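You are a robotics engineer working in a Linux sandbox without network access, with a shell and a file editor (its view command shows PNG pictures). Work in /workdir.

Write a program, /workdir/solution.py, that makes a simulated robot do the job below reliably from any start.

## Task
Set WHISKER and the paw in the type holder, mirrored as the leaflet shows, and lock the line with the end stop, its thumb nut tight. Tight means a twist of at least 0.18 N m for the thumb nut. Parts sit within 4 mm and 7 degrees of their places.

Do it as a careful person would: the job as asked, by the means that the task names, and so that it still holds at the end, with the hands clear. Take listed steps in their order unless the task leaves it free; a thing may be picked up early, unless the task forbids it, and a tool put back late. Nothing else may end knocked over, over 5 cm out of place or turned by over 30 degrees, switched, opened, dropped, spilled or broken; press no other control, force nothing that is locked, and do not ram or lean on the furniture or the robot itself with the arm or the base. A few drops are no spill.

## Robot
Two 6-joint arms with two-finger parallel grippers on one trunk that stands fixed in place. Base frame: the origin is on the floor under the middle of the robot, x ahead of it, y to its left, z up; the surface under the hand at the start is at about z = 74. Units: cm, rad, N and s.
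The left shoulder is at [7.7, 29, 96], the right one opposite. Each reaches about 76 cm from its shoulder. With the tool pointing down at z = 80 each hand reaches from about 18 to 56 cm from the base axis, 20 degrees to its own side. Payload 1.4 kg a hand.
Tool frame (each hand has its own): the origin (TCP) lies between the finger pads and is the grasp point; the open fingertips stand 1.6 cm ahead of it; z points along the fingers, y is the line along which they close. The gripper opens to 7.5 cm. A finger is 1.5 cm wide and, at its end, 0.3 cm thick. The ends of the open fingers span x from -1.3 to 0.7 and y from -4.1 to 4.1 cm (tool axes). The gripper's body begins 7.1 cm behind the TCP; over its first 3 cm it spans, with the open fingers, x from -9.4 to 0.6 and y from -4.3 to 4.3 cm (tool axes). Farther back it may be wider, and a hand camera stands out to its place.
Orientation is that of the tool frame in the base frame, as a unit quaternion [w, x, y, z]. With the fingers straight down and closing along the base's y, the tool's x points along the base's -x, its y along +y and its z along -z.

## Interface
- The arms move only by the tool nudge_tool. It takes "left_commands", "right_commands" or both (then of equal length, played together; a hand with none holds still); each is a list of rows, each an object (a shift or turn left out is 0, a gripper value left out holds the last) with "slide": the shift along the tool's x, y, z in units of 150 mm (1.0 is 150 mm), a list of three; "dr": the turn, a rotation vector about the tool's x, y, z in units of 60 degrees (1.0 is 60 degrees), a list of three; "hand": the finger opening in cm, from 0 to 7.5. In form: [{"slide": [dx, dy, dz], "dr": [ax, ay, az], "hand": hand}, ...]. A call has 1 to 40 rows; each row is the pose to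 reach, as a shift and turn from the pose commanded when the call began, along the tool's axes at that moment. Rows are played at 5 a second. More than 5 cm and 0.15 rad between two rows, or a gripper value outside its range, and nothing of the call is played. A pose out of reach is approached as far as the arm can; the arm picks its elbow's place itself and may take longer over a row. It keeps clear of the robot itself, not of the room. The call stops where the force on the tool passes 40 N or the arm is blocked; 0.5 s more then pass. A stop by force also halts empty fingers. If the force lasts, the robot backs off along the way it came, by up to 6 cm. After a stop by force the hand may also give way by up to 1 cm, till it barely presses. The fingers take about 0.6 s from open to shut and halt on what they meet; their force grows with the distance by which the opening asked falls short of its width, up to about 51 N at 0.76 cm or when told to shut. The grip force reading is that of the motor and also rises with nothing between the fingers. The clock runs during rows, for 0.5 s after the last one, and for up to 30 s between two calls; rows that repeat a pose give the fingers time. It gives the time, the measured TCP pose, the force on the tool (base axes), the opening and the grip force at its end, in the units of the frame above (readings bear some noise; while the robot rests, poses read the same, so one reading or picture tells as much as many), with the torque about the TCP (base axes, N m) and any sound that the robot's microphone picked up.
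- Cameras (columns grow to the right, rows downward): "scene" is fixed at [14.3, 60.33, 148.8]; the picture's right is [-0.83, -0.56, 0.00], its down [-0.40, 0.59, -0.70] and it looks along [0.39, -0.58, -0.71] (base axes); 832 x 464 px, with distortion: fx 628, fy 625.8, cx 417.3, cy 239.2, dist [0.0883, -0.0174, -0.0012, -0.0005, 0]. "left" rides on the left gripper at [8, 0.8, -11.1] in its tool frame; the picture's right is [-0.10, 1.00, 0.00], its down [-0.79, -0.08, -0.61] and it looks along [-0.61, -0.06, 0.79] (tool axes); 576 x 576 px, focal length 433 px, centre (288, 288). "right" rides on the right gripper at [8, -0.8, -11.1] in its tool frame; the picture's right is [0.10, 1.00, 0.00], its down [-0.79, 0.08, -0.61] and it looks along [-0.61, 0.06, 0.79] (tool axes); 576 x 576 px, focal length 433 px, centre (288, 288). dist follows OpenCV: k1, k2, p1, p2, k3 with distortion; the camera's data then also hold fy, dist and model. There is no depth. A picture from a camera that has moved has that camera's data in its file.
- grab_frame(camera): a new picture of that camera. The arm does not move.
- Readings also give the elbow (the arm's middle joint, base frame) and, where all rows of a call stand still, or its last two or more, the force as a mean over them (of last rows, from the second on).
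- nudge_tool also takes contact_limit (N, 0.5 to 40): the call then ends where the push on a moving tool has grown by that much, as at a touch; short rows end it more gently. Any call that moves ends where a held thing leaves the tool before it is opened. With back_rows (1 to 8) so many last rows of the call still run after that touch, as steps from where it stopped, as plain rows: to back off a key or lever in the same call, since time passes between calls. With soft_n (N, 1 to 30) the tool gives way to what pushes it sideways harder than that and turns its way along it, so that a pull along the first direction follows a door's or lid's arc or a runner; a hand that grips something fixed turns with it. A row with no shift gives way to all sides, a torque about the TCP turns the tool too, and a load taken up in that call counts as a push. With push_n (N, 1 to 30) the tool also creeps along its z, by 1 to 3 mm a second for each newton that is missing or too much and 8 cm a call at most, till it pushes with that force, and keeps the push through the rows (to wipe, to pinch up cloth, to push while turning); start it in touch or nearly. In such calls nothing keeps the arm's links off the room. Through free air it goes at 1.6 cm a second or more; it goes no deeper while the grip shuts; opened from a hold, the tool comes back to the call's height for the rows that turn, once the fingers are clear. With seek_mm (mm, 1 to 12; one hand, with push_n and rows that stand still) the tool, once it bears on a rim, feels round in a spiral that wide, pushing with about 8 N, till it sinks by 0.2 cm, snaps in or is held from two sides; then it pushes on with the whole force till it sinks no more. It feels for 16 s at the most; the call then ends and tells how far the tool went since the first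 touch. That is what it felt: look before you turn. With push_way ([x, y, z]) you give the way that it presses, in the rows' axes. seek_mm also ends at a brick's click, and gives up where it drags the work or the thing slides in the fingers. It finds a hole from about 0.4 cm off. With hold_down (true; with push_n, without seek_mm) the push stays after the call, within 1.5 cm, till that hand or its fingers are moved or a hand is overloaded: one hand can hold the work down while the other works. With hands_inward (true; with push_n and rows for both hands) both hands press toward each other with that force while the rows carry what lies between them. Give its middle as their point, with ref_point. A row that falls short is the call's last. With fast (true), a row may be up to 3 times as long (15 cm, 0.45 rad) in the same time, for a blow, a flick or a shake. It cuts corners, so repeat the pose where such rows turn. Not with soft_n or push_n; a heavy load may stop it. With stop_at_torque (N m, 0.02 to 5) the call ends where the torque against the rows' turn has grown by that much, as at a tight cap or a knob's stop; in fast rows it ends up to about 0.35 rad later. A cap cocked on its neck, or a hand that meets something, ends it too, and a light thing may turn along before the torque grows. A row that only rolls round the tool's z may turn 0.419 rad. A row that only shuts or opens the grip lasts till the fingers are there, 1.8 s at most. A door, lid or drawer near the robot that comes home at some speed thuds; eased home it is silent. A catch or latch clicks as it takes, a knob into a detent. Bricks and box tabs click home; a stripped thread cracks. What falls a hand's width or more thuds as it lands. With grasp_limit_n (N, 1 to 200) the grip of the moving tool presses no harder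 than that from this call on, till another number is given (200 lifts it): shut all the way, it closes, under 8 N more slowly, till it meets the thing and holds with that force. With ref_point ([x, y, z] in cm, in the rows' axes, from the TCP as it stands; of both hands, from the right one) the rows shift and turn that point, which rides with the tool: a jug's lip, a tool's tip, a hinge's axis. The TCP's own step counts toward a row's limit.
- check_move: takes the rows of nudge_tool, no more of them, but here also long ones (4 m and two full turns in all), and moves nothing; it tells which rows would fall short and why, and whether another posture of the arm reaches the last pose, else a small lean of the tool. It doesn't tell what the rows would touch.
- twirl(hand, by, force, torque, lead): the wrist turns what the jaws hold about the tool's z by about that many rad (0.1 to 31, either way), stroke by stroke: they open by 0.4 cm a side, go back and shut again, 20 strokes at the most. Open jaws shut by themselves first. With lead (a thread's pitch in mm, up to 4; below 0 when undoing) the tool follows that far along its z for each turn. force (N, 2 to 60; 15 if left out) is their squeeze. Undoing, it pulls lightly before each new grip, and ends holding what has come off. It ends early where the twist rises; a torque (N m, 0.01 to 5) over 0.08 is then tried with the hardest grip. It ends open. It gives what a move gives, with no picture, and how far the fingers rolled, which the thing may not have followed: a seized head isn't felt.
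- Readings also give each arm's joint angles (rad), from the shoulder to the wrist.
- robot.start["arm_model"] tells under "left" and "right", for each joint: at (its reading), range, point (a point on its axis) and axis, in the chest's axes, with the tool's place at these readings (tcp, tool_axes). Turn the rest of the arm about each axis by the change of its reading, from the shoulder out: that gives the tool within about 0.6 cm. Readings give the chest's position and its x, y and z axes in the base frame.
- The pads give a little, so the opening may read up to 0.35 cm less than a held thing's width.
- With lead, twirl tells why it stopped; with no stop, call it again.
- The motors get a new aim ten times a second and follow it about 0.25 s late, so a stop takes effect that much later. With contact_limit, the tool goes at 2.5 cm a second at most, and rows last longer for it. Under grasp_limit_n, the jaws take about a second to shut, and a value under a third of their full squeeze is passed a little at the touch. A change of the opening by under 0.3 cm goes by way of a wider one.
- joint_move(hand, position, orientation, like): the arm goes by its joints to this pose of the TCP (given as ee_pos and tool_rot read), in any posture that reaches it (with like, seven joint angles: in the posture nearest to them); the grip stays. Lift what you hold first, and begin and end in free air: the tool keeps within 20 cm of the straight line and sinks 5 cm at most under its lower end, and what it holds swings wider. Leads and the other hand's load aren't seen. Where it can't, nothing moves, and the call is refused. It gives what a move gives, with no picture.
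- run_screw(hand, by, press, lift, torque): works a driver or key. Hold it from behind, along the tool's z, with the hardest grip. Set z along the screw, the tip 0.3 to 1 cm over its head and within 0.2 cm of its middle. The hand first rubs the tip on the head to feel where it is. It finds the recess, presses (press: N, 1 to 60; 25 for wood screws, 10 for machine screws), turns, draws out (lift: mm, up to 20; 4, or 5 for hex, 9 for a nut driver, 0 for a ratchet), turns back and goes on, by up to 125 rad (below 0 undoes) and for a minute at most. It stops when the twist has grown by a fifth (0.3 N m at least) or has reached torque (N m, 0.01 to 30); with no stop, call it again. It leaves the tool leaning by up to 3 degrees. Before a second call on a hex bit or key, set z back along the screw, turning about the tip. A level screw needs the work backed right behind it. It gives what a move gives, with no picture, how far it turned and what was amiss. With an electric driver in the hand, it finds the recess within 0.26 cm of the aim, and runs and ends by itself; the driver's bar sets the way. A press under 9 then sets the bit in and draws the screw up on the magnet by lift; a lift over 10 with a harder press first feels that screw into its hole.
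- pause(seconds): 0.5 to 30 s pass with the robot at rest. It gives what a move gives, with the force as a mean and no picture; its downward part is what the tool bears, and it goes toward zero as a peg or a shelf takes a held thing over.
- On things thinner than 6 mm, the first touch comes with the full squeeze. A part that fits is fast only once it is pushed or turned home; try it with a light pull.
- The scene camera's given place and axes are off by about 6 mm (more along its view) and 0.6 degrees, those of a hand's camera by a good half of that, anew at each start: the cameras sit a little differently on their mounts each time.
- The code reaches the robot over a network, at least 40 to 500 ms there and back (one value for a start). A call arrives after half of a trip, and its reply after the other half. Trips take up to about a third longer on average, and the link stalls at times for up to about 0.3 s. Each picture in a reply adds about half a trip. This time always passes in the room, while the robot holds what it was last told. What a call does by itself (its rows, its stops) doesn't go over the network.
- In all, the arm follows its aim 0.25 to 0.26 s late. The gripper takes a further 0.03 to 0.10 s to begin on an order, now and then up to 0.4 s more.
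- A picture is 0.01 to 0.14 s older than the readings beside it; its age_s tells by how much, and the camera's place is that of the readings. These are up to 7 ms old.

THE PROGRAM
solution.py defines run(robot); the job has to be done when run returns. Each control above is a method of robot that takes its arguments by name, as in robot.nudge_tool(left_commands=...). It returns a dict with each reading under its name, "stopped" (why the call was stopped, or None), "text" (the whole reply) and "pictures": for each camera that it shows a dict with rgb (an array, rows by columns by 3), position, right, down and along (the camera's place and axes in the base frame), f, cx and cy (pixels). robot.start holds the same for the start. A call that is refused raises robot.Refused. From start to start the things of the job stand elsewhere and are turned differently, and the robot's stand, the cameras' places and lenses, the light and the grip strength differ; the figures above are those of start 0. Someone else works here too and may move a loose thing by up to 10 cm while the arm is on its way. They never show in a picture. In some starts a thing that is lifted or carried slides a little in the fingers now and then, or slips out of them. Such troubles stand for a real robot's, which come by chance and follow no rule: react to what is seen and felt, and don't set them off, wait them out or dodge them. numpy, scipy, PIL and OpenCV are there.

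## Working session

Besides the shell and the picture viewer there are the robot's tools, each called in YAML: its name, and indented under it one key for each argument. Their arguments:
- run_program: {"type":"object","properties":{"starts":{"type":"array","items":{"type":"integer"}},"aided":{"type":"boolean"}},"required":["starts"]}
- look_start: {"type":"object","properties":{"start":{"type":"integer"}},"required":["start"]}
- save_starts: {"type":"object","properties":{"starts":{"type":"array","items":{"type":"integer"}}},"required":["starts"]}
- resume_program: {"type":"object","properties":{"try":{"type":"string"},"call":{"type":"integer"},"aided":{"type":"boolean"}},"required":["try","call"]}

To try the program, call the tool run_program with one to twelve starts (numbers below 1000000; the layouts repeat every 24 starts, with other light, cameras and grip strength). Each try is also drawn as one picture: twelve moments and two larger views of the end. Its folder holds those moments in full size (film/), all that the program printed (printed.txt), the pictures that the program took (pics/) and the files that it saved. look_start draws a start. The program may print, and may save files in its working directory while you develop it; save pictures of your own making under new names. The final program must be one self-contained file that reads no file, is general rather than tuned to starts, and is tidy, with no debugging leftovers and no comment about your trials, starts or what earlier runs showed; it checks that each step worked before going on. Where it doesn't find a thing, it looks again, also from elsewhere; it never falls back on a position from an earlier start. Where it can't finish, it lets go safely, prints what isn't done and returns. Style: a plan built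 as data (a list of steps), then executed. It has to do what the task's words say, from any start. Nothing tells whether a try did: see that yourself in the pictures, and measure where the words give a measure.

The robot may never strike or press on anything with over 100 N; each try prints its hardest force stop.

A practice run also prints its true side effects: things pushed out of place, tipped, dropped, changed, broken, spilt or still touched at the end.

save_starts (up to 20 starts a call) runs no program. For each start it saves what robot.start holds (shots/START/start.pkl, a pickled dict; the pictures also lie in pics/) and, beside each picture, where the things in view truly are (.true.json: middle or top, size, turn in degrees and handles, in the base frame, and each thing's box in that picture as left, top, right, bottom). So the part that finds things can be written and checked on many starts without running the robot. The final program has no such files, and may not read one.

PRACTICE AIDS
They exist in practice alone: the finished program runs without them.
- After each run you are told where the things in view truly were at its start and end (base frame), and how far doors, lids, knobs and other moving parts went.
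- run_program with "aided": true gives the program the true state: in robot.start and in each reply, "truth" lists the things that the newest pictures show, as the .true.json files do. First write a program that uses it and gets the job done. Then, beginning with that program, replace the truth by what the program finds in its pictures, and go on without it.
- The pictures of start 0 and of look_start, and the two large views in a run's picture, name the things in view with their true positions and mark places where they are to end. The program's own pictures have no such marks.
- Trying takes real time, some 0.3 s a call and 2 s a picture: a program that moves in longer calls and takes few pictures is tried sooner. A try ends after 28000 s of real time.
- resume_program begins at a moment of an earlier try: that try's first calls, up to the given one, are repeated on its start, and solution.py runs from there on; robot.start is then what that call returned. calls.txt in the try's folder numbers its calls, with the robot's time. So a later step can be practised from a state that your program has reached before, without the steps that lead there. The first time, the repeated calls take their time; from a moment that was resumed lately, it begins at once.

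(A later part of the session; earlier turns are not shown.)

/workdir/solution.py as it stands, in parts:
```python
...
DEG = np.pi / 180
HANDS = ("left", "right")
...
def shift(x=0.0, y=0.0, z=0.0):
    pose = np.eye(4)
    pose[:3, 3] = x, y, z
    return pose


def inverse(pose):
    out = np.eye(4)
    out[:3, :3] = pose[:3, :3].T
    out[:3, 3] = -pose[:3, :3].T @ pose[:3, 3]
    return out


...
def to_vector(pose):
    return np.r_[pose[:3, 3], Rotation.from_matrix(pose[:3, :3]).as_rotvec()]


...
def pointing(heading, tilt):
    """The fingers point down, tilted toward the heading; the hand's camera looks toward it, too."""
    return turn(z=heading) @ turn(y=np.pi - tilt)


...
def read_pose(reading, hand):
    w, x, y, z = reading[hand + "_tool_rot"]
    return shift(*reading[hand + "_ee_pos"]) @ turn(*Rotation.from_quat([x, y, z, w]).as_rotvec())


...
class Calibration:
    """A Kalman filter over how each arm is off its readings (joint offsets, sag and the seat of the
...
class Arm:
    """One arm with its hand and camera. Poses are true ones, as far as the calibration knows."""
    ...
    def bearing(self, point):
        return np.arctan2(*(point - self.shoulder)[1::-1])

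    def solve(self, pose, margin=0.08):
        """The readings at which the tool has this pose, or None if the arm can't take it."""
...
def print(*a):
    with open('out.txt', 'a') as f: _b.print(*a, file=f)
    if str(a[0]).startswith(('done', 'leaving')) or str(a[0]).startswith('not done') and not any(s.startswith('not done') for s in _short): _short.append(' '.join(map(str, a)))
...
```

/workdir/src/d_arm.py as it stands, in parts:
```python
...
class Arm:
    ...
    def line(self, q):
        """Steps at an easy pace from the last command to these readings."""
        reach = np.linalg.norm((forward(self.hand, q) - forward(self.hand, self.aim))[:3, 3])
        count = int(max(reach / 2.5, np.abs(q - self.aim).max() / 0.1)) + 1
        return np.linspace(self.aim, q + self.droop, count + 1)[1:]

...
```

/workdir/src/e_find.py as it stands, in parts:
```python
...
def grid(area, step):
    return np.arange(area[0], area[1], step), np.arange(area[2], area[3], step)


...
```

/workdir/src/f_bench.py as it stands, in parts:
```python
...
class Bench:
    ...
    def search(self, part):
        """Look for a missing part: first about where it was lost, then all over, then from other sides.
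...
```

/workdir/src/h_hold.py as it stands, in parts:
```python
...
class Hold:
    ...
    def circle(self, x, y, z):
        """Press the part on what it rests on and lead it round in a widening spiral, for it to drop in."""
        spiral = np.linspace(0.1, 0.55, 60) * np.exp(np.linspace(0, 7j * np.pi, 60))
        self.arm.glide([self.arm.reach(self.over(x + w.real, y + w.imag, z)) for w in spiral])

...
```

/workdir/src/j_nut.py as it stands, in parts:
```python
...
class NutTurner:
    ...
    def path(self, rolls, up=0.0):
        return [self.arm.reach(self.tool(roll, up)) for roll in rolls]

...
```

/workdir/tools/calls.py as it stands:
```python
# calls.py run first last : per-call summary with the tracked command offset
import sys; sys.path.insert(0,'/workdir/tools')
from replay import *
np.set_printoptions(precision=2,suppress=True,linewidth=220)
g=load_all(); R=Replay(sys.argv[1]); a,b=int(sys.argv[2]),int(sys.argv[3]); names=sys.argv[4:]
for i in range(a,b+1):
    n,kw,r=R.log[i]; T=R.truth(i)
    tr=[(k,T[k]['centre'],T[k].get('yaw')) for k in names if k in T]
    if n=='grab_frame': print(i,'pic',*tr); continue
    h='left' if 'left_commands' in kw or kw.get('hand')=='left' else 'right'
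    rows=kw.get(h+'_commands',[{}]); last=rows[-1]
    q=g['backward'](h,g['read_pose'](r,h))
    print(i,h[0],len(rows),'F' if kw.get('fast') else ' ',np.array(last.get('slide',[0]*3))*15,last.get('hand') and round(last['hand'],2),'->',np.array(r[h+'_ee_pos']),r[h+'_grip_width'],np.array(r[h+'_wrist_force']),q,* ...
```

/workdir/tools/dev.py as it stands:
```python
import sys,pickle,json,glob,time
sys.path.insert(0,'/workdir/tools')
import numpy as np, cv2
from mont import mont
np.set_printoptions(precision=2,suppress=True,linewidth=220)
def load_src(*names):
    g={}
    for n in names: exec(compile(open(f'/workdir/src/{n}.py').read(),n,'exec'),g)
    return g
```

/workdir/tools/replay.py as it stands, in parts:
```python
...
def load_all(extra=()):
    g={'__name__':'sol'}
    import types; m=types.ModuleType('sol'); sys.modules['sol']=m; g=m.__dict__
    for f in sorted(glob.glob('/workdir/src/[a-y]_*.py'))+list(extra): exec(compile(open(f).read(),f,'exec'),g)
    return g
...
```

View /workdir/view/a.png

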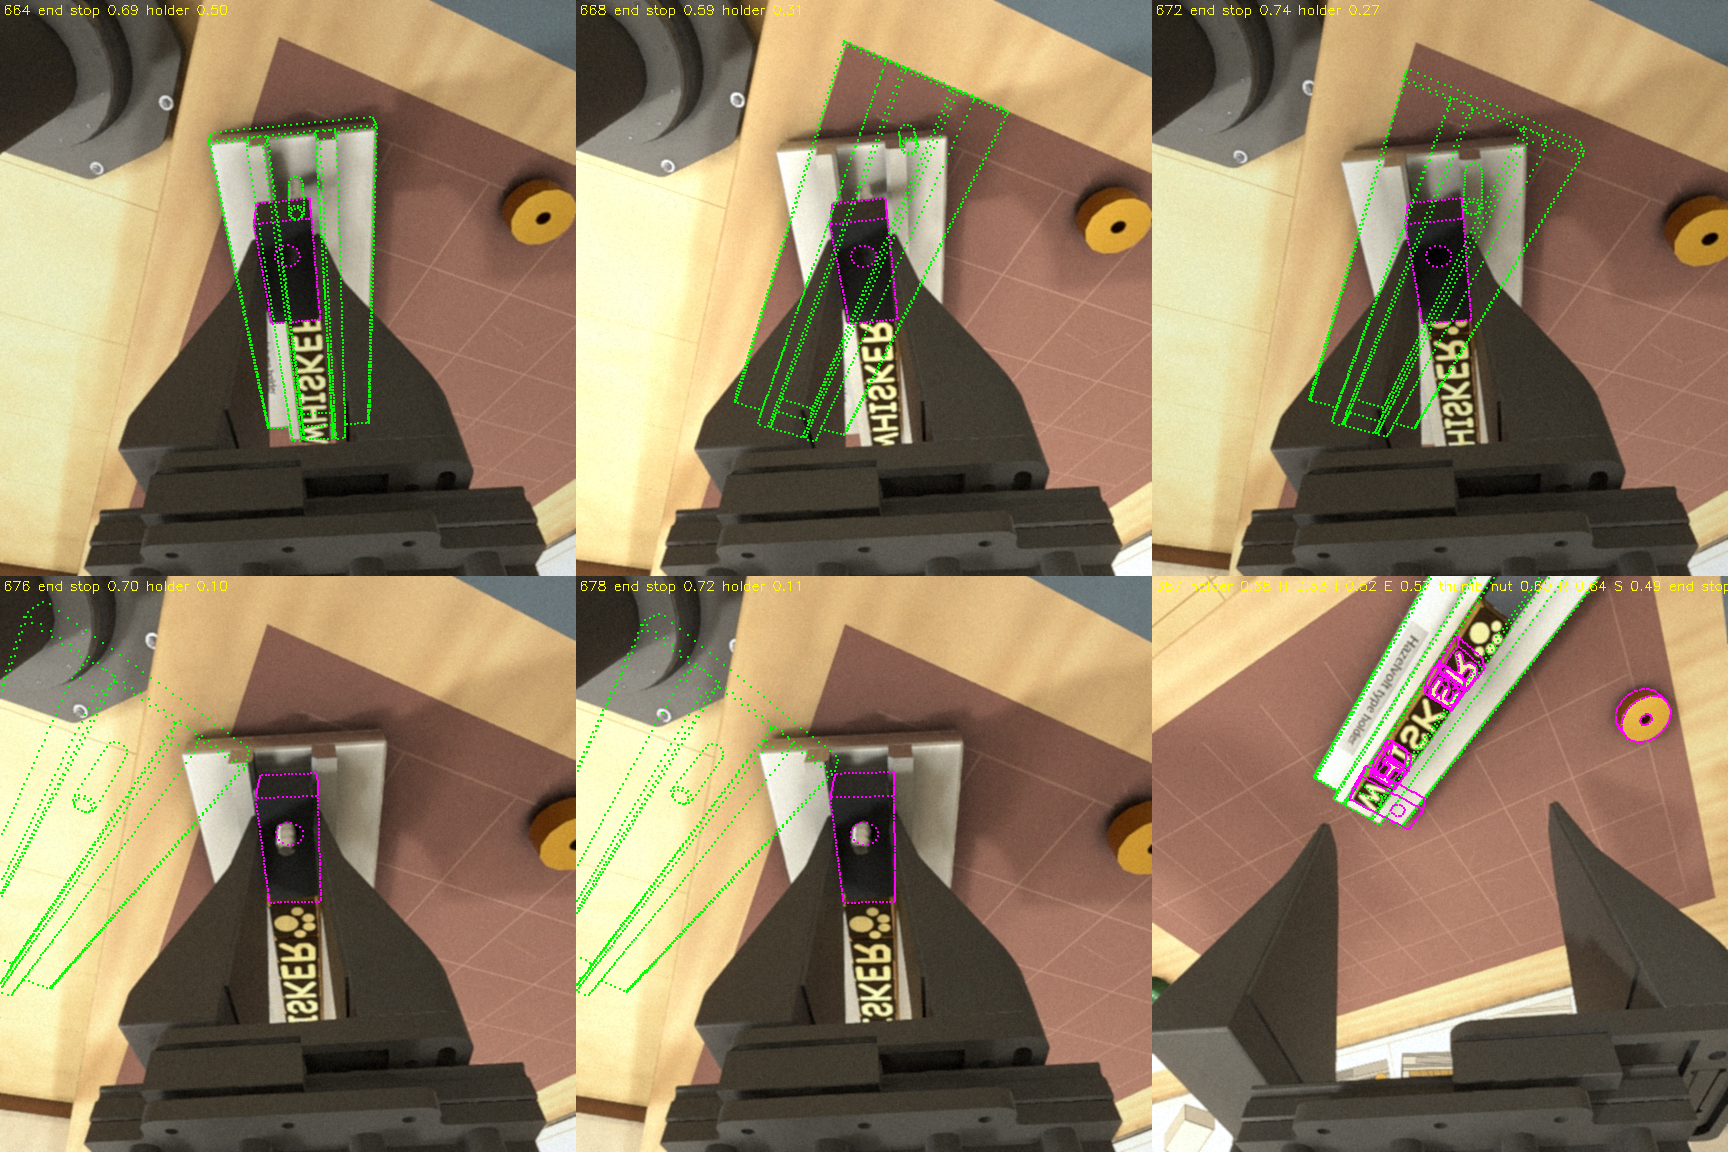

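```bash
cd /workdir && grep -n "!!\|^@\|^set\|^put\|^route\|^right\|^course" runs/041_start67/out.txt | sed -n '/@4[0-9][0-9]/,/@5[6-9][0-9]/p' | cut -c1-330; python3 tools/calls.py 041_start67 434 463 | cut -c1-170
```

```text
198:@436 set the paw type t=841
199:@436 fetch paw t=841
200:route paw 2.4 n 0 right tilt 15 skew 0 q 0 [25.24  0.34] True
202:   !! 441 None ["right hand out of reach, approached as far as the arm can: row 9 (row 9: the arm would meet the robot's body; short by 0.4 cm and 0.017 rad)", "right joints allow a turn about the tool's z of: [3.491, -0.698]"]
203:set the paw type: the right arm fell short of a pose
205:@441 set the paw type t=858
206:@448 fetch paw t=866
207:route paw 1.0 n 0 right tilt 0 skew 0 q 0 [25.86  0.4 ] True
209:   !! 451 None ["right hand out of reach, approached as far as the arm can: row 2 (row 2: the arm would meet the robot's body; short by 1.5 cm and 0.07 rad)", "right joints allow a turn about the tool's z of: [3.316, -0.873]"]
210:set the paw type: the right arm fell short of a pose
212:@451 set the paw type t=871
213:@457 fetch paw t=878
214:route paw 2.2 n 0 right tilt 0 skew 0 q 0 [25.87  0.24] True
216:   !! 460 None ["right hand out of reach, approached as far as the arm can: row 1 (row 1: the arm would meet the robot's body; short by 1.0 cm and 0.035 rad)", "right joints allow a turn about the tool's z of: [3.316, -0.873]"]
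217:set the paw type: the right arm fell short of a pose
219:@460 set the paw type t=883
220:@466 fetch paw t=891
221:route paw 2.9 n 0 left tilt 15 skew 0 q -180 [25.87  0.28] True
239:@505 set the end stop over the stud t=956
240:@505 fetch end stop t=956
241:route end stop 4.4 n 0 left tilt 15 skew 0 q 0 [42.58 23.89] True
263:@538 put the thumb nut on the stud t=1020
264:@538 fetch thumb nut t=1020
265:route thumb nut 3.4 n 0 left tilt 0 skew 0 q 0 [33.05 25.35] True
271:put the thumb nut on the stud: the holder isn't where it was
273:@549 put the thumb nut on the stud t=1043
276:@562 fetch thumb nut t=1070
434 l 11 F [-0.58 -0.06 -1.72] None -> [42.28 -2.45 79.24] 2.75 [-0.9  0.9 -1.1] [ 0.72  0.99  1.09  1.    1.3  -1.28] 
435 l 2   [-0.66 -0.1  -3.16] 7.5 -> [41.92 -2.16 80.96] 7.5 [ 0.5 -0.4 -3.6] [ 0.72  0.99  1.03  1.1   1.3  -1.28] 
436 pic
437 l 1   [ 0.18 -0.44  0.25] None -> [41.79 -2.03 81.31] 7.5 [-3.2  0.9 -1.3] [ 0.72  0.99  1.01  1.13  1.3  -1.28] 
438 l 20   [ 24.93 -37.34 -21.37] None -> [22.25 40.43 98.01] 7.5 [3.1 0.3 2.1] [-0.56 -0.12  1.94  1.34  1.56 -0.1 ] 
439 r 36   [18.24 37.33 13.31] 7.5 -> [25.7  -0.09 82.81] 7.49 [-2.4 -4.1  0.6] [ 0.98  0.42  1.93  0.68  1.32 -1.21] 
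440 pic
441 r 13 F [ 1.51 -0.4   3.84] 4.2 -> [26.06  0.66 77.85] 4.19 [-2.4 -5.1  1.1] [ 0.99  0.56  1.94  0.54  1.33 -1.23] 
442 r 2   [-0.23 -0.29 -0.24] None -> [26.16  0.78 77.99] 4.19 [-3.5 -3.9  0.5] [ 0.99  0.56  1.93  0.55  1.33 -1.22] 
443 r 1   [0. 0. 0.] 4.99 -> [26.22  0.79 78.02] 4.99 [-0.5  0.   0.2] [ 0.99  0.56  1.93  0.55  1.33 -1.22] 
444 r 2   [-1.32 -0.29 -4.85] None -> [26.39  1.02 81.85] 4.99 [ 0.6 -0.9 -1.7] [ 0.99  0.5   1.84  0.71  1.34 -1.22] 
445 r 1   [0 0 0] None -> [26.15  0.73 81.85] 4.99 [ 1.1  0.  -0.1] [ 1.    0.5   1.85  0.72  1.34 -1.21] 
446 r 1   [0. 0. 0.] 7.5 -> [26.25  0.71 81.84] 7.49 [-1.7 -1.9  0. ] [ 0.99  0.5   1.85  0.72  1.34 -1.21] 
447 r 13   [ 9.29 -8.41 -9.66] None -> [39.77 -2.76 89.42] 7.49 [-5.9 -5.5 -1. ] [ 0.67  0.5   1.54  0.75  1.55 -0.03] 
448 pic
449 r 12   [10.27 12.03  3.04] 7.5 -> [25.91  1.6  83.31] 7.49 [1.3 0.8 1.6] [ 1.1   0.5   1.79  0.77  1.55 -1.09] 
450 pic
451 r 14 F [0.29 0.24 4.09] 4.2 -> [25.56  0.92 81.86] 4.19 [-1.5 -3.6  1.7] [ 1.11  0.53  1.81  0.75  1.55 -1.13] 
452 r 2   [-0.18 -0.24 -0.27] None -> [25.59  0.9  81.84] 4.19 [-1.6 -5.9  0. ] [ 1.11  0.53  1.81  0.75  1.55 -1.13] 
453 r 1   [0. 0. 0.] 4.99 -> [25.65  0.96 81.83] 4.99 [-2.2 -5.   0.3] [ 1.11  0.53  1.82  0.74  1.55 -1.13] 
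454 r 1   [0 0 0] None -> [25.67  0.94 81.84] 4.99 [ 0.4  0.3 -0.6] [ 1.1   0.53  1.82  0.74  1.55 -1.13] 
455 r 1   [0. 0. 0.] 7.5 -> [25.7   0.93 81.85] 7.49 [-0.4 -0.3 -0.1] [ 1.1   0.53  1.82  0.74  1.55 -1.13] 
456 r 12   [11.63 -9.01 -7.19] None -> [39.51 -3.11 88.2 ] 7.49 [-2.7 -2.  -1.8] [ 0.67  0.52  1.55  0.74  1.56 -0.03] 
457 pic
458 r 12   [10.24 11.89  3.02] 7.5 -> [25.91  1.24 82.51] 7.49 [ 2.6  5.4 -0.6] [ 1.1   0.53  1.79  0.76  1.55 -1.09] 
459 pic
460 r 13 F [0.11 0.12 4.03] 4.2 -> [25.67  1.27 82.17] 4.19 [-0.8 -3.7  1.7] [ 1.11  0.54  1.79  0.76  1.56 -1.11] 
461 r 2   [-0.18 -0.24 -0.28] None -> [25.57  1.21 82.22] 4.19 [-1.7 -5.9 -0.4] [ 1.12  0.54  1.79  0.77  1.57 -1.11] 
462 r 1   [0. 0. 0.] 4.99 -> [25.65  1.23 82.27] 4.99 [ 0.  -0.8 -0.1] [ 1.12  0.53  1.79  0.77  1.57 -1.11] 
463 r 1   [0 0 0] None -> [25.66  1.23 82.27] 4.99 [0.  0.4 0.8] [ 1.12  0.53  1.79  0.77  1.57 -1.11] 
```

```bash
cd /workdir && cat tools/body.py; python3 tools/body.py 2>&1 | tail -30 | cut -c1-220
```

```text
import sys,glob; sys.path.insert(0,'/workdir/tools')
from replay import *
np.set_printoptions(precision=1,suppress=True,linewidth=220)
g=load_all(); ok=[]
for d in sorted(glob.glob('/workdir/runs/0[2-9]*/log.pkl')):
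    log=pickle.load(open(d,'rb'))
    for i,l in enumerate(log):
        if len(l)!=3 or not isinstance(l[2],dict) or l[0]!='nudge_tool' or 'text' not in l[2]: continue
        n,kw,r=l
        h='left' if 'left_commands' in kw or kw.get('hand')=='left' else 'right'
        P=g['read_pose'](r,h); q=g['backward'](h,P); B=g['carry'](P,g['BODY_POINTS']); w=g['carry'](P,-g['WRIST_TO_TCP']); cam=g['carry'](P,[8.7,0,-12])
        s=(d.split('/')[-2],i,h,q,'tcp',P[:3,3],'elbow',np.array(r[h+'_elbow']),'wrist',w,'cam',cam,'body x min',B[B[:,0].argmin()])
        if "robot's body" in r['text']: print('HIT',*s)
        else: ok.append((B[:,0].min()+max(abs(B[B[:,0].argmin(),1])-10,0),np.hypot(*w[:2]),s))
for k in (0,1):
    ok.sort(key=lambda o:o[k]); print()
    seen=set()
    for o in ok:
        if o[2][0] not in seen and len(seen)<8: seen.add(o[2][0]); print(*o[2])
HIT 040_start64 144 left [0.7 0.2 2.4 0.2 1.7 0.4] tcp [26.7 12.2 78.6] elbow [ 12.2  24.5 121.6] wrist [26.3 12.1 95.8] cam [15.5 15.6 87.7] body x min [13.3 16.3 88.4]
HIT 040_start64 156 left [0.7 0.2 2.4 0.2 1.7 0.4] tcp [27.1 12.5 78.3] elbow [ 12.4  24.7 121.6] wrist [26.6 12.7 95.5] cam [15.9 16.1 87.3] body x min [13.7 16.8 88. ]
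HIT 040_start64 168 left [0.7 0.3 2.4 0.3 1.7 0.4] tcp [26.8 12.4 78.3] elbow [ 12.5  24.2 121.5] wrist [26.4 11.8 95.5] cam [15.5 15.4 87.6] body x min [13.3 16.  86.9]
HIT 040_start64 178 left [ 0.8 -0.   2.6  0.1  1.8  0.4] tcp [27.1 12.4 82. ] elbow [  6.8  29.2 122.4] wrist [22.1 13.8 98.4] cam [13.9 16.4 87.5] body x min [11.6 17.1 87.5]
HIT 040_start64 187 left [ 0.8 -0.   2.6  0.1  1.8  0.4] tcp [27.1 12.3 81.8] elbow [  7.   29.  122.4] wrist [22.3 13.8 98.3] cam [14.  16.4 87.4] body x min [11.7 17.1 87.5]
HIT 040_start64 196 left [ 0.8 -0.   2.6  0.1  1.8  0.4] tcp [27.1 12.2 81.9] elbow [  7.   29.  122.4] wrist [22.2 13.6 98.4] cam [14.  16.3 87.5] body x min [11.7 17.  87.5]
HIT 040_start64 207 left [0.7 0.2 2.4 0.2 1.7 0.4] tcp [26.9 12.4 78.6] elbow [ 12.2  24.6 121.7] wrist [26.3 12.3 95.8] cam [15.6 15.7 87.6] body x min [13.4 16.3 88.3]
HIT 040_start64 217 left [ 0.8 -0.   2.6  0.1  1.8  0.4] tcp [27.2 12.2 82.3] elbow [  6.7  29.3 122.4] wrist [22.3 13.6 98.7] cam [14.1 16.2 87.8] body x min [11.8 16.9 87.8]
HIT 040_start64 228 left [0.7 0.2 2.4 0.2 1.7 0.4] tcp [26.8 12.3 78.6] elbow [ 12.1  24.6 121.7] wrist [26.2 12.2 95.8] cam [15.6 15.7 87.6] body x min [13.4 16.3 88.3]
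HIT 041_start67 441 right [ 1.   0.6  1.9  0.5  1.3 -1.2] tcp [26.1  0.7 77.8] elbow [ 14.7 -16.6 118.4] wrist [25.9  0.4 95. ] cam [33.  -8.6 87.2] body x min [18.1  3.3 88.2]
HIT 041_start67 451 right [ 1.1  0.5  1.8  0.7  1.5 -1.1] tcp [25.6  0.9 81.9] elbow [ 12.8 -16.4 118.8] wrist [22.8  3.4 98.7] cam [30.9 -6.6 93.5] body x min [16.2  5.  92.8]
HIT 041_start67 460 right [ 1.1  0.5  1.8  0.8  1.6 -1.1] tcp [25.7  1.3 82.2] elbow [ 12.8 -16.1 118.7] wrist [22.7  3.9 98.9] cam [30.7 -6.2 93.9] body x min [16.2  5.5 93. ]

041_start72 1011 left [ 1.  -0.2  1.9  1.3  1.7  1. ] tcp [ 17.7   9.2 100.3] elbow [  4.6  32.2 122. ] wrist [ 18.8  10.2 117.4] cam [  6.8   9.8 110.3] body x min [  4.5   9.7 109.9]
039_start50 281 left [1.1 0.6 1.7 0.6 1.9 1. ] tcp [27.4 -5.3 79.8] elbow [ 14.6  14.8 117.4] wrist [25.8 -5.2 97. ] cam [15.2 -4.4 88.1] body x min [12.8 -4.2 88.6]
038_start59 113 left [ 1.3  0.6  2.   0.4  2.2 -1.5] tcp [30.1 -2.2 82.9] elbow [ 11.   14.2 118. ] wrist [17.  -4.9 93.7] cam [29.1  1.  97.3] body x min [15.  -3.8 86.5]
040_start60 393 right [0.8 0.5 1.8 0.8 1.6 0.8] tcp [26.5 -2.4 82.5] elbow [ 16.  -18.9 119. ] wrist [30.7 -2.6 99.1] cam [17.7 -2.7 94.4] body x min [15.3 -2.7 94.4]
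036_start50 418 left [0.8 0.4 1.7 1.  1.6 0.8] tcp [27.5  2.3 88.7] elbow [ 14.7  20.4 120. ] wrist [ 31.2   2.2 105.5] cam [ 18.3   2.6 100.3] body x min [ 15.9   2.7 100.2]
038_start48 101 right [ 1.3  0.7  1.8  0.6  2.3 -1.4] tcp [31.   1.  81.7] elbow [ 12.1 -11.1 115.5] wrist [17.7  6.4 91.2] cam [29.2  0.7 96.4] body x min [15.9  4.1 84.2]
041_start64 377 left [0.9 0.7 1.6 0.9 1.6 0.9] tcp [27.2 -2.7 82.6] elbow [ 17.1  15.6 116.9] wrist [31.3 -2.7 99.3] cam [18.3 -2.1 94.4] body x min [15.9 -2.  94.4]
032_start4 586 right [0.8 0.4 1.7 1.1 1.5 0.8] tcp [26.8 -3.6 89.9] elbow [ 14.4 -21.5 120.5] wrist [ 31.6  -4.3 106.4] cam [ 18.4  -3.5 102.1] body x min [ 16.   -3.4 102.1]

038_start59 88 left [ 1.3  0.6  2.   0.4  2.3 -1.4] tcp [30.5 -0.7 83.7] elbow [ 10.9  14.2 118.1] wrist [16.6 -4.2 93.2] cam [28.   2.1 98. ] body x min [15.2 -3.  85.9]
038_start48 99 right [ 1.3  0.7  1.8  0.6  2.3 -1.4] tcp [31.1  1.1 81.7] elbow [ 12.1 -11.1 115.5] wrist [17.7  6.5 91.1] cam [29.2  0.7 96.4] body x min [15.9  4.1 84.1]
041_start72 1011 left [ 1.  -0.2  1.9  1.3  1.7  1. ] tcp [ 17.7   9.2 100.3] elbow [  4.6  32.2 122. ] wrist [ 18.8  10.2 117.4] cam [  6.8   9.8 110.3] body x min [  4.5   9.7 109.9]
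041_start67 461 right [ 1.1  0.5  1.8  0.8  1.6 -1.1] tcp [25.6  1.2 82.2] elbow [ 12.8 -16.1 118.7] wrist [22.6  4.  98.9] cam [30.6 -6.2 94. ] body x min [16.1  5.4 93. ]
039_start50 385 left [ 1.   0.6  2.3 -0.4  2.3  0.7] tcp [34.1  0.2 76.4] elbow [ 14.8  15.7 117.9] wrist [23.7  1.3 90.1] cam [19.3  1.5 76.9] body x min [17.1  1.7 76.1]
041_start70 337 left [ 1.1  0.7  1.8  0.4  2.1 -1.9] tcp [38.2 -2.6 81.3] elbow [ 15.4  13.  115.9] wrist [25.5 -5.3 92.6] cam [38.6 -2.4 96.2] body x min [23.3 -2.4 85.9]
040_start64 182 left [ 0.8 -0.   2.6  0.1  1.8  0.4] tcp [27.1 12.4 82. ] elbow [  6.8  29.2 122.4] wrist [22.1 13.7 98.4] cam [13.9 16.3 87.5] body x min [11.6 17.  87.5]
036_start56 140 right [ 0.8  0.4  2.5 -0.6  1.6  0. ] tcp [32.6  0.  78.5] elbow [ 14.8 -20.1 119.9] wrist [26.1 -7.3 92.6] cam [ 22.7 -11.   79.6] body x min [ 20.4 -11.4  79.4]
```

```bash
cd /workdir && cat tools/build.py; cat tools/ed.py; cat > exp/probe.py <<'E'
def run(robot):
    import pickle,re
    cal=Calibration(); out=[]
    rng=np.random.default_rng(1)
    for hand in HANDS:
        arm=Arm(robot,hand,cal); back=inverse(read_pose(robot.start,hand))
        n=0
        while n<230:
            x,y=rng.uniform(21,33),rng.uniform(-10,24)*arm.side
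            tilt=rng.choice([-41,-15,0,0,15,30,45])*DEG
            b=arm.bearing(np.array([x,y,0]))+rng.uniform(-2,2)
            poses=[shift(x,y,z)@pointing(b,tilt) for z in (90,86,83,80,78,76)]
            if any(arm.solve(p,0.05) is None for p in poses): continue
            rows=[]
            for p in poses:
                s=to_vector(back@p); rows.append({"slide":list(s[:3]/15),"dr":list(s[3:]/(60*DEG))})
            try: r=robot.check_move(**{hand+"_commands":rows})
            except robot.Refused as e: r={'text':'REFUSED '+str(e)}
            out.append((hand,poses,r['text'])); n+=1
            if n<3: print(r['text'])
    pickle.dump(out,open('probe.pkl','wb'))
E
python3 tools/build.py dev exp/probe.py; tail -5 solution.py
```

```text
import sys,glob
# usage: build.py final | build.py dev [extra files]
mode=sys.argv[1]; files=sorted(f for f in glob.glob('/workdir/src/[a-y]_*.py'))
if mode!='final': files+=sys.argv[2:]+['/workdir/src/z_dev.py']
s=''.join(l for f in files for l in open(f) if mode!='final' or not l.rstrip().endswith('#D')); compile(s,'solution','exec'); open('/workdir/solution.py','w').write(s); print(len(s.split('\n')),'lines')
def sub(f,a,b,n=1):
    f='/workdir/src/'+f if '/' not in f else f
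    s=open(f).read(); assert a in s,(f,a); open(f,'w').write(s.replace(a,b) if n==0 else s.replace(a,b,n))
2308 lines
    _rec = _Rec(robot)
    np.set_printoptions(precision=2, suppress=True, linewidth=200)
    try: _run(_rec)
    except (Exception, _Bug): print(_tb.format_exc()); _short.append(_tb.format_exc()[-1200:])
    finally: _b.print('; '.join(_short)); _pickle.dump(list(_fits.values()), open('fits.pkl', 'wb')); _pickle.dump(_rec.log, open('log.pkl', 'wb')); _pickle.dump(_snaps, open('snaps.pkl', 'wb'))
```

run_program:
  starts: [67]

```text
start 67: the program ran to its end; ended at 41 s after 460 calls; force stops 0; side effects: none; picture: runs/042_start67/film.png
truly, at the start (base frame, cm): type holder middle [48.3, 2.9, 76.0], turned 91.0 degrees; brass w type middle [59.8, 15.3, 75.1], turned 131.0 degrees; brass h type middle [41.1, -3.7, 75.1], turned -145.0 degrees; brass i type middle [37.8, 20.7, 75.1], turned 3.0 degrees; brass s type middle [27.7, 7.9, 75.1], turned -9.0 degrees; brass k type middle [33.5, 10.2, 75.1], turned -64.0 degrees; brass e type middle [31.9, -12.1, 75.1], turned 119.0 degrees; brass r type middle [39.4, 6.0, 75.1], turned -53.0 degrees; brass paw type middle [26.2, 0.2, 75.1], turned 127.0 degrees; end stop middle [43.0, 23.3, 74.7], turned -133.0 degrees; thumb nut middle [34.1, 26.0, 74.8], turned -15.0 degrees; collar middle [30.3, -27.8, 74.8], turned 110.0 degrees; purse middle [38.1, -27.8, 74.9], turned -86.0 degrees; key case middle [45.4, -27.8, 74.9], turned -95.0 degrees; black leather ring middle [39.8, 34.0, 74.6], turned -90.0 degrees; black leather ring middle [32.3, 40.5, 74.6], turned -90.0 degrees
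truly, at the end (base frame, cm): type holder middle [48.3, 2.9, 76.0], turned 91.0 degrees; brass w type middle [59.8, 15.3, 75.1], turned 131.0 degrees; brass h type middle [41.1, -3.7, 75.1], turned -145.0 degrees; brass i type middle [37.8, 20.7, 75.1], turned 3.0 degrees; brass s type middle [27.7, 7.9, 75.1], turned -9.0 degrees; brass k type middle [33.5, 10.2, 75.1], turned -64.0 degrees; brass e type middle [31.9, -12.1, 75.1], turned 119.0 degrees; brass r type middle [39.4, 6.0, 75.1], turned -53.0 degrees; brass paw type middle [26.2, 0.2, 75.1], turned 127.0 degrees; end stop middle [43.0, 23.3, 74.7], turned -133.0 degrees; thumb nut middle [34.1, 26.0, 74.8], turned -15.0 degrees; collar middle [30.3, -27.8, 74.8], turned 110.0 degrees; purse middle [38.1, -27.8, 74.9], turned -86.0 degrees; key case middle [45.4, -27.8, 74.9], turned -95.0 degrees; black leather ring middle [39.8, 34.0, 74.6], turned -90.0 degrees; black leather ring middle [32.3, 40.5, 74.6], turned -90.0 degrees
```

```bash
cd /workdir && cat runs/042_start67/out.txt | cut -c1-600 | head; ls runs/042_start67; cat > /tmp/p.py <<'E'
import sys; sys.path.insert(0,'/workdir/tools')
from replay import *
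import re,collections
np.set_printoptions(precision=1,suppress=True,linewidth=220)
out=pickle.load(open('/workdir/runs/042_start67/probe.pkl','rb'))
print(collections.Counter(re.sub(r'[\d.]+','#',o[2])[:160] for o in out).most_common(8))
E
python3 /tmp/p.py
```

```text
every row is in reach
every row is in reach
right hand would fall short: row 1, 2, 3, 4, 5, 6 (row 1: the arm would meet the other arm; short by 3.7 cm and 0.175 rad; no clear posture reaches the last pose from here; it does with the tool turned by [0.175, 0.192, 0.0] rad about the base axes)
every row is in reach
calls.txt
film
film.png
fits.pkl
log.pkl
out.txt
pics
printed.txt
probe.pkl
snaps.pkl
solution.py
[('every row is in reach', 285), ('left hand would fall short: row #, #, #, #, #, # (row #: the arm would meet the other arm; short by # cm and # rad; no clear posture reaches the last pose from ', 25), ('right hand would fall short: row #, #, #, #, #, # (row #: the arm would meet the other arm; short by # cm and # rad; no clear posture reaches the last pose from', 24), ("left hand would fall short: row #, #, # (row #: the arm would meet the robot's body; short by # cm and # rad; no clear posture reaches the last pose from here; ", 17), ('left hand would fall short: row #, #, #, #, #, # (row #: the arm would meet the other arm; short by # cm and # rad; another posture of the arm reaches the last ', 16), ("right hand would fall short: row #, #, # (row #: the arm would meet the robot's body; short by # cm and # rad; no clear posture reaches the last pose from here;", 15), ('right hand would fall short: row #, #, #, #, #, # (row #: the arm would meet the other arm; short by # cm and # rad; another posture of the arm reaches the last', 14), ("left hand would fall short: row # (row #: the arm would meet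 the robot's body; short by # cm and # rad; no clear posture reaches the last pose from here; it doe", 12)]
```

```bash
cd /workdir && cat > /tmp/p.py <<'E'
import sys; sys.path.insert(0,'/workdir/tools')
from replay import *
import re,collections
np.set_printoptions(precision=1,suppress=True,linewidth=220)
g=load_all(); out=pickle.load(open('/workdir/runs/042_start67/probe.pkl','rb'))
D=[]
for hand,poses,t in out:
    if 'other arm' in t or 'REFUSED' in t: continue
    m=re.search(r'short: row ([\d, ]+) \(',t); bad=[int(v)-1 for v in m[1].split(',')] if m else []
    if m and "robot's body" not in t: print(t[:150]); continue
    for i,p in enumerate(poses):
        p=p if hand=='left' else g['MIRROR']@p@g['MIRROR']
        D.append((p,i in bad,g['backward']('left',p)))
print(len(D),sum(d[1] for d in D))
pickle.dump(D,open('/tmp/D.pkl','wb'))
import matplotlib; matplotlib.use('Agg'); import matplotlib.pyplot as plt
f,ax=plt.subplots(2,4,figsize=(20,10))
for k,(name,pt) in enumerate((('wrist',-g['WRIST_TO_TCP']),('cam',[8.7,0,-12]),('back',[-9.4,0,-9]),('minx',None))):
    P=[]
    for p,b,q in D:
        B=g['carry'](p,g['BODY_POINTS']); P.append(g['carry'](p,pt) if pt is not None else B[B[:,0].argmin()])
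    P=np.array(P); b=np.array([d[1] for d in D])
    for r,j in ((0,1),(1,2)):
        ax[r,k].plot(P[~b,0],P[~b,j],'g.',ms=3); ax[r,k].plot(P[b,0],P[b,j],'rx',ms=4); ax[r,k].set_title(name+' x-'+'xyz'[j]); ax[r,k].grid()
plt.tight_layout(); plt.savefig('/workdir/view/a.png',dpi=80)
E
python3 /tmp/p.py
```

```text
2208 226Traceback (most recent call last):
  File "/tmp/p.py", line 16, in <module>
    import matplotlib; matplotlib.use('Agg'); import matplotlib.pyplot as plt
    ^^^^^^^^^^^^^^^^^
ModuleNotFoundError: No module named 'matplotlib'
```

View /workdir/view/a.png

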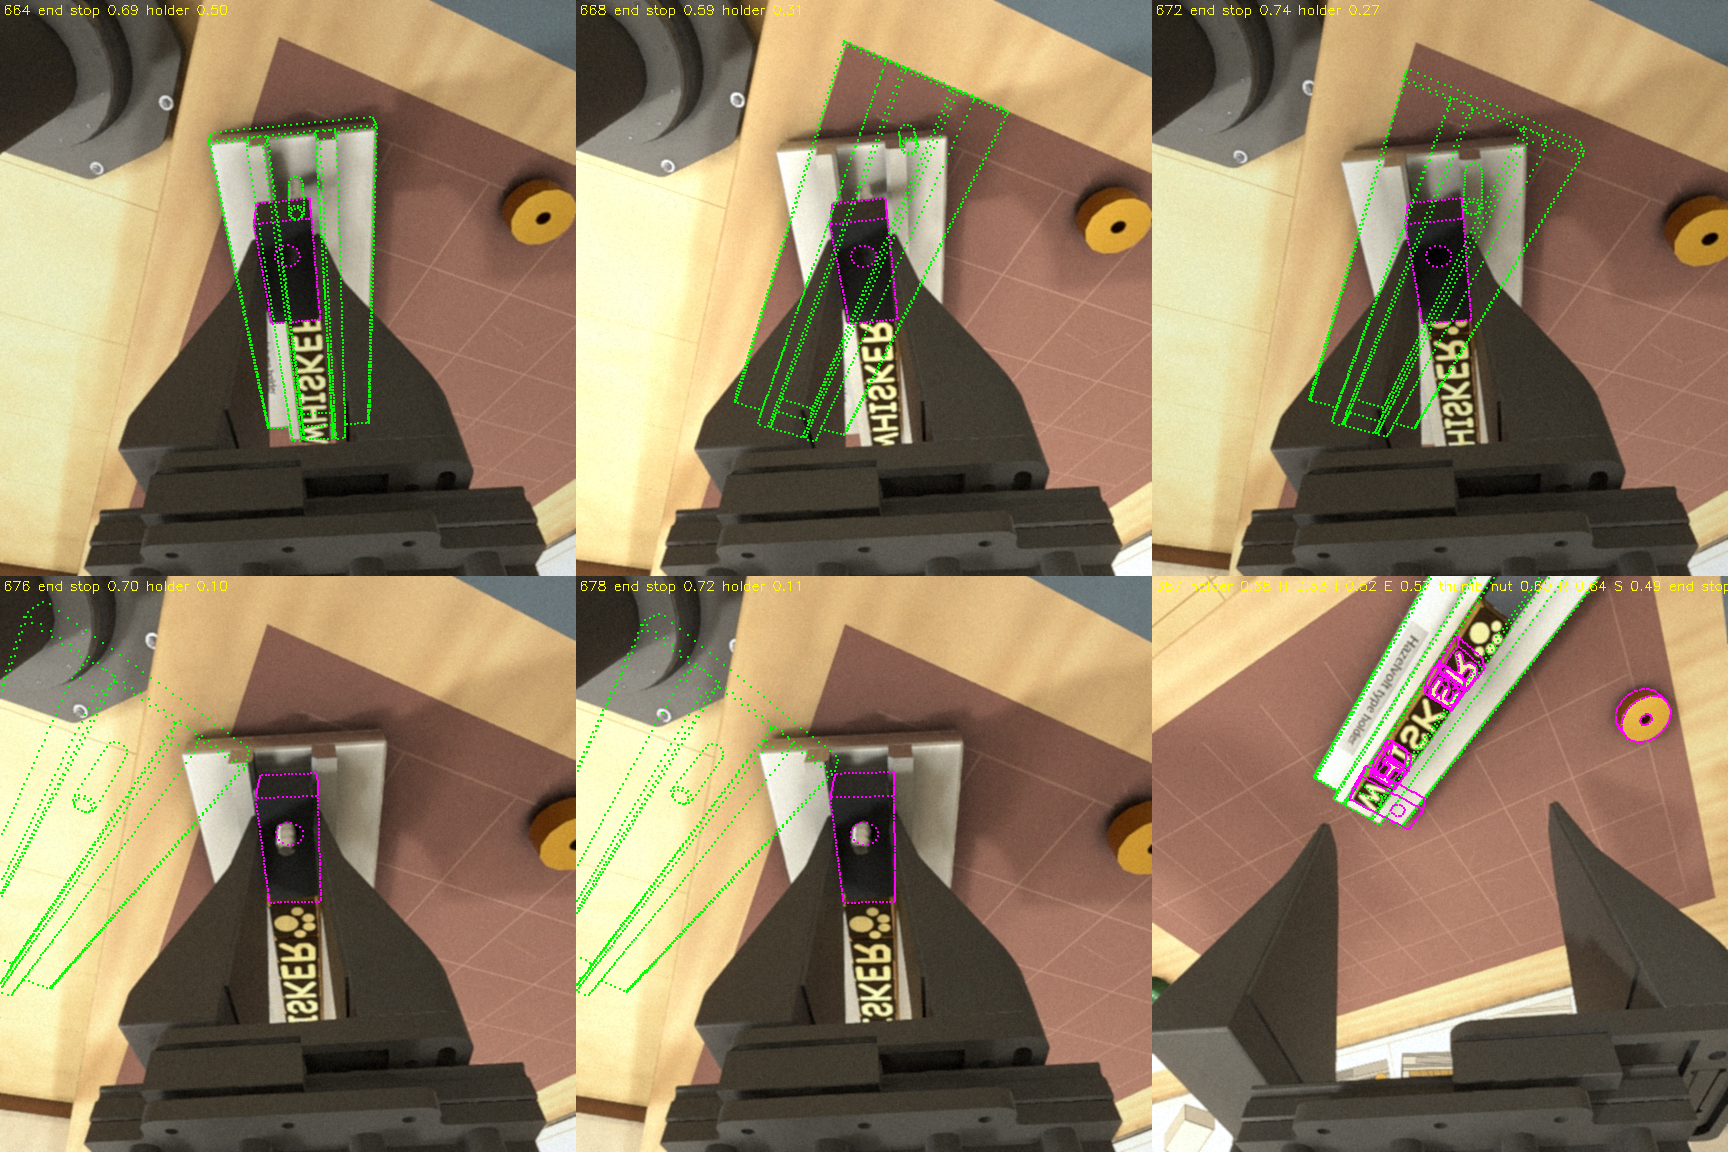

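```bash
cd /workdir && cat > /tmp/p2.py <<'E'
import sys; sys.path.insert(0,'/workdir/tools')
from replay import *
g=load_all(); D=pickle.load(open('/tmp/D.pkl','rb')); b=np.array([d[1] for d in D])
im=np.full((900,1800,3),255,np.uint8)
for k,(name,pt) in enumerate((('wrist',-g['WRIST_TO_TCP']),('cam',[8.7,0,-12]),('back',[-9.4,0,-9]),('minx',None))):
    P=[]
    for p,_,q in D:
        B=g['carry'](p,g['BODY_POINTS']); P.append(g['carry'](p,pt) if pt is not None else B[B[:,0].argmin()])
    P=np.array(P)
    for r,j,o in ((0,1,-15),(1,2,72)):
        for x in range(5,45,5):
            cv2.line(im,(k*450+(x-3)*10,r*450),(k*450+(x-3)*10,r*450+440),(220,220,220)); cv2.putText(im,str(x),(k*450+(x-3)*10,r*450+440),0,0.4,(0,0,0))
        for y in range(o//5*5+5,o+44,5):
            cv2.putText(im,str(y),(k*450,r*450+440-(y-o)*10),0,0.4,(0,0,0))
        for m,c in ((~b,(0,160,0)),(b,(0,0,255))):
            for v in P[m]: cv2.circle(im,(int(k*450+(v[0]-3)*10),int(r*450+440-(v[j]-o)*10)),2,c,-1)
        cv2.putText(im,name+' x-'+'xyz'[j],(k*450+40,r*450+15),0,0.5,(0,0,0))
cv2.imwrite('/workdir/view/a.png',im)
E
python3 /tmp/p2.py
```

```text
(no output)
```

View /workdir/view/a.png

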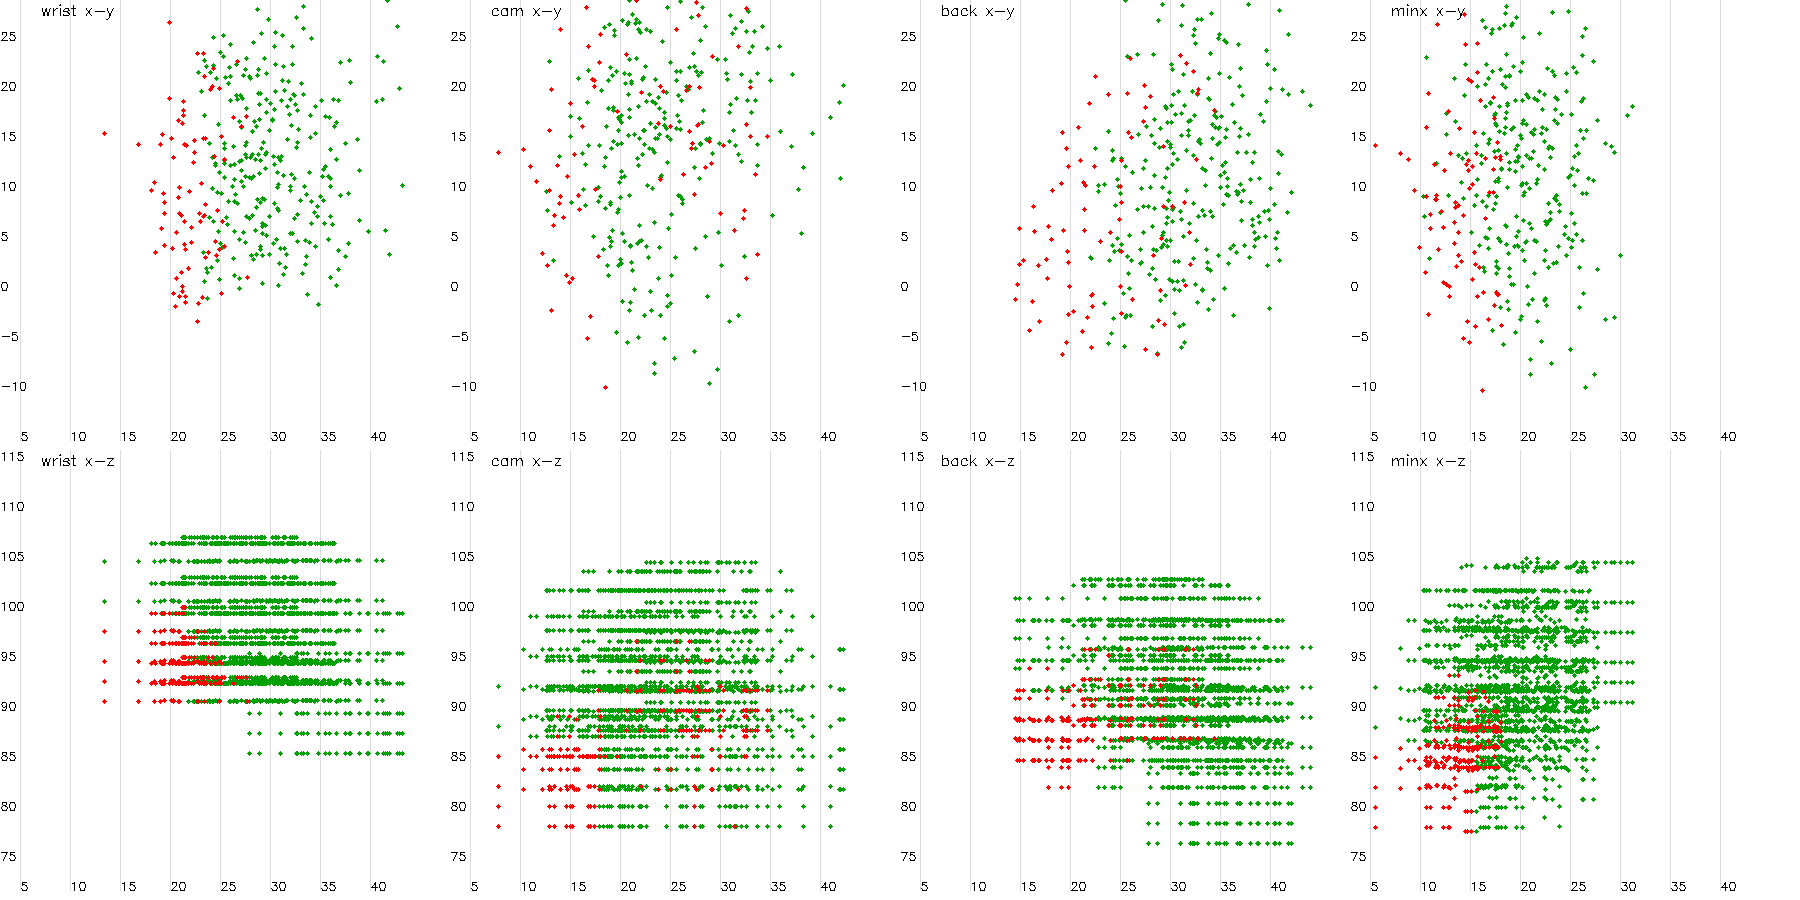

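```bash
cd /workdir && cat > /tmp/p3.py <<'E'
import sys; sys.path.insert(0,'/workdir/tools')
from replay import *
from scipy.optimize import differential_evolution
np.set_printoptions(precision=2,suppress=True,linewidth=220)
g=load_all(); D=pickle.load(open('/tmp/D.pkl','rb')); b=np.array([d[1] for d in D]); T=np.array([d[0] for d in D])
def tr(P): return np.einsum('nij,kj->nki',T[:,:3,:3],P)+T[:,None,:3,3]
B=tr(g['BODY_POINTS'])
def gap(W,X,Z):
    a,c=W[...,0]-X,W[...,2]-Z
    return (np.hypot(np.maximum(a,0),np.maximum(c,0))+np.minimum(np.maximum(a,c),0)).min(1)
def model(v):
    X,Z,r,x0,x1,w,z0,z1=v
    return np.minimum(gap(B,X,Z),gap(tr(g['box']((x0,x1),(-w,w),(z0,z1))),X,Z))-r
def loss(v): return np.mean(np.logaddexp(0,np.where(b,1,-1)*model(v)*2))
res=differential_evolution(loss,[(8,18),(78,95),(0,5),(-11,-4),(-5,2),(4,12),(-18,-9),(-10,-5)],maxiter=40,popsize=12,seed=0)
m=model(res.x); print(res.x,res.fun,'missed hits',(b&(m>0)).sum(),'false',(~b&(m<0)).sum(),'worst',m[b].max(),m[~b].min())
for X in (15,17,18,18.5,19):
  for Z in (92,94,100):
    m=np.maximum(B[...,0]-X,B[...,2]-Z).min(1); print(X,Z,(b&(m>0)).sum(),(~b&(m<0)).sum())
E
python3 /tmp/p3.py
```

```text
[ 11.64  83.05   3.52  -9.89  -1.71   8.29 -13.56  -5.  ] 0.06891962087748155 missed hits 33 false 24 worst 3.054206634167138 -1.628549540025774
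15 92 83 136
15 94 83 184
15 100 83 256
17 92 24 280
17 94 24 364
17 100 24 488
18 92 3 405
18 94 3 524
18 100 3 692
18.5 92 0 464
18.5 94 0 590
18.5 100 0 766
19 92 0 556
19 94 0 703
19 100 0 905
```

```bash
cd /workdir && cat > /tmp/p4.py <<'E'
import sys; sys.path.insert(0,'/workdir/tools')
from replay import *
from scipy.optimize import minimize
np.set_printoptions(precision=2,suppress=True,linewidth=220)
g=load_all(); D=pickle.load(open('/tmp/D.pkl','rb')); b=np.array([d[1] for d in D]); T=np.array([d[0] for d in D])
def tr(P): return np.einsum('nij,kj->nki',T[:,:3,:3],P)+T[:,None,:3,3]
def model(v,n):
    X,Z=v[:2]; S=v[2:].reshape(n,4); P=np.vstack([S[:,:3],S[:,:3]*[1,-1,1]]); r=np.r_[S[:,3],S[:,3]]
    W=tr(P); a,c=W[...,0]-X,W[...,2]-Z
    return (np.hypot(np.maximum(a,0),np.maximum(c,0))+np.minimum(np.maximum(a,c),0)-r).min(1)
rng=np.random.default_rng(0)
for n in (2,3):
    best=None
    for k in range(10):
        v=np.r_[11,83,np.array([[-5,0,-10,10],[6,0,-11,6],[-4,5,-5,5]])[:n].ravel()]+rng.normal(size=2+4*n)*2
        r=minimize(lambda v:np.mean(np.logaddexp(0,np.where(b,1,-1)*model(v,n)*3)),v,method='BFGS')
        if best is None or r.fun<best.fun: best=r
    m=model(best.x,n); print(best.x,best.fun,'missed hits',(b&(m>0)).sum(),'false',(~b&(m<0)).sum(),'worst',m[b].max(),m[~b].min())
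E
python3 /tmp/p4.py
```

```text
[ 17.57  86.62  -4.79  -0.    -8.87   6.17   8.94  -0.15 -12.01  -0.09] 0.03593058011015049 missed hits 17 false 15 worst 1.6438265720565486 -0.8869573733079585
[ 14.95  85.68  -8.47   4.44  -7.8    4.11   9.94  -0.45 -12.81   1.26  -2.39   1.98  -6.32   6.14] 0.02282980092749823 missed hits 8 false 5 worst 1.17031916332638 -0.30173196154034887
```

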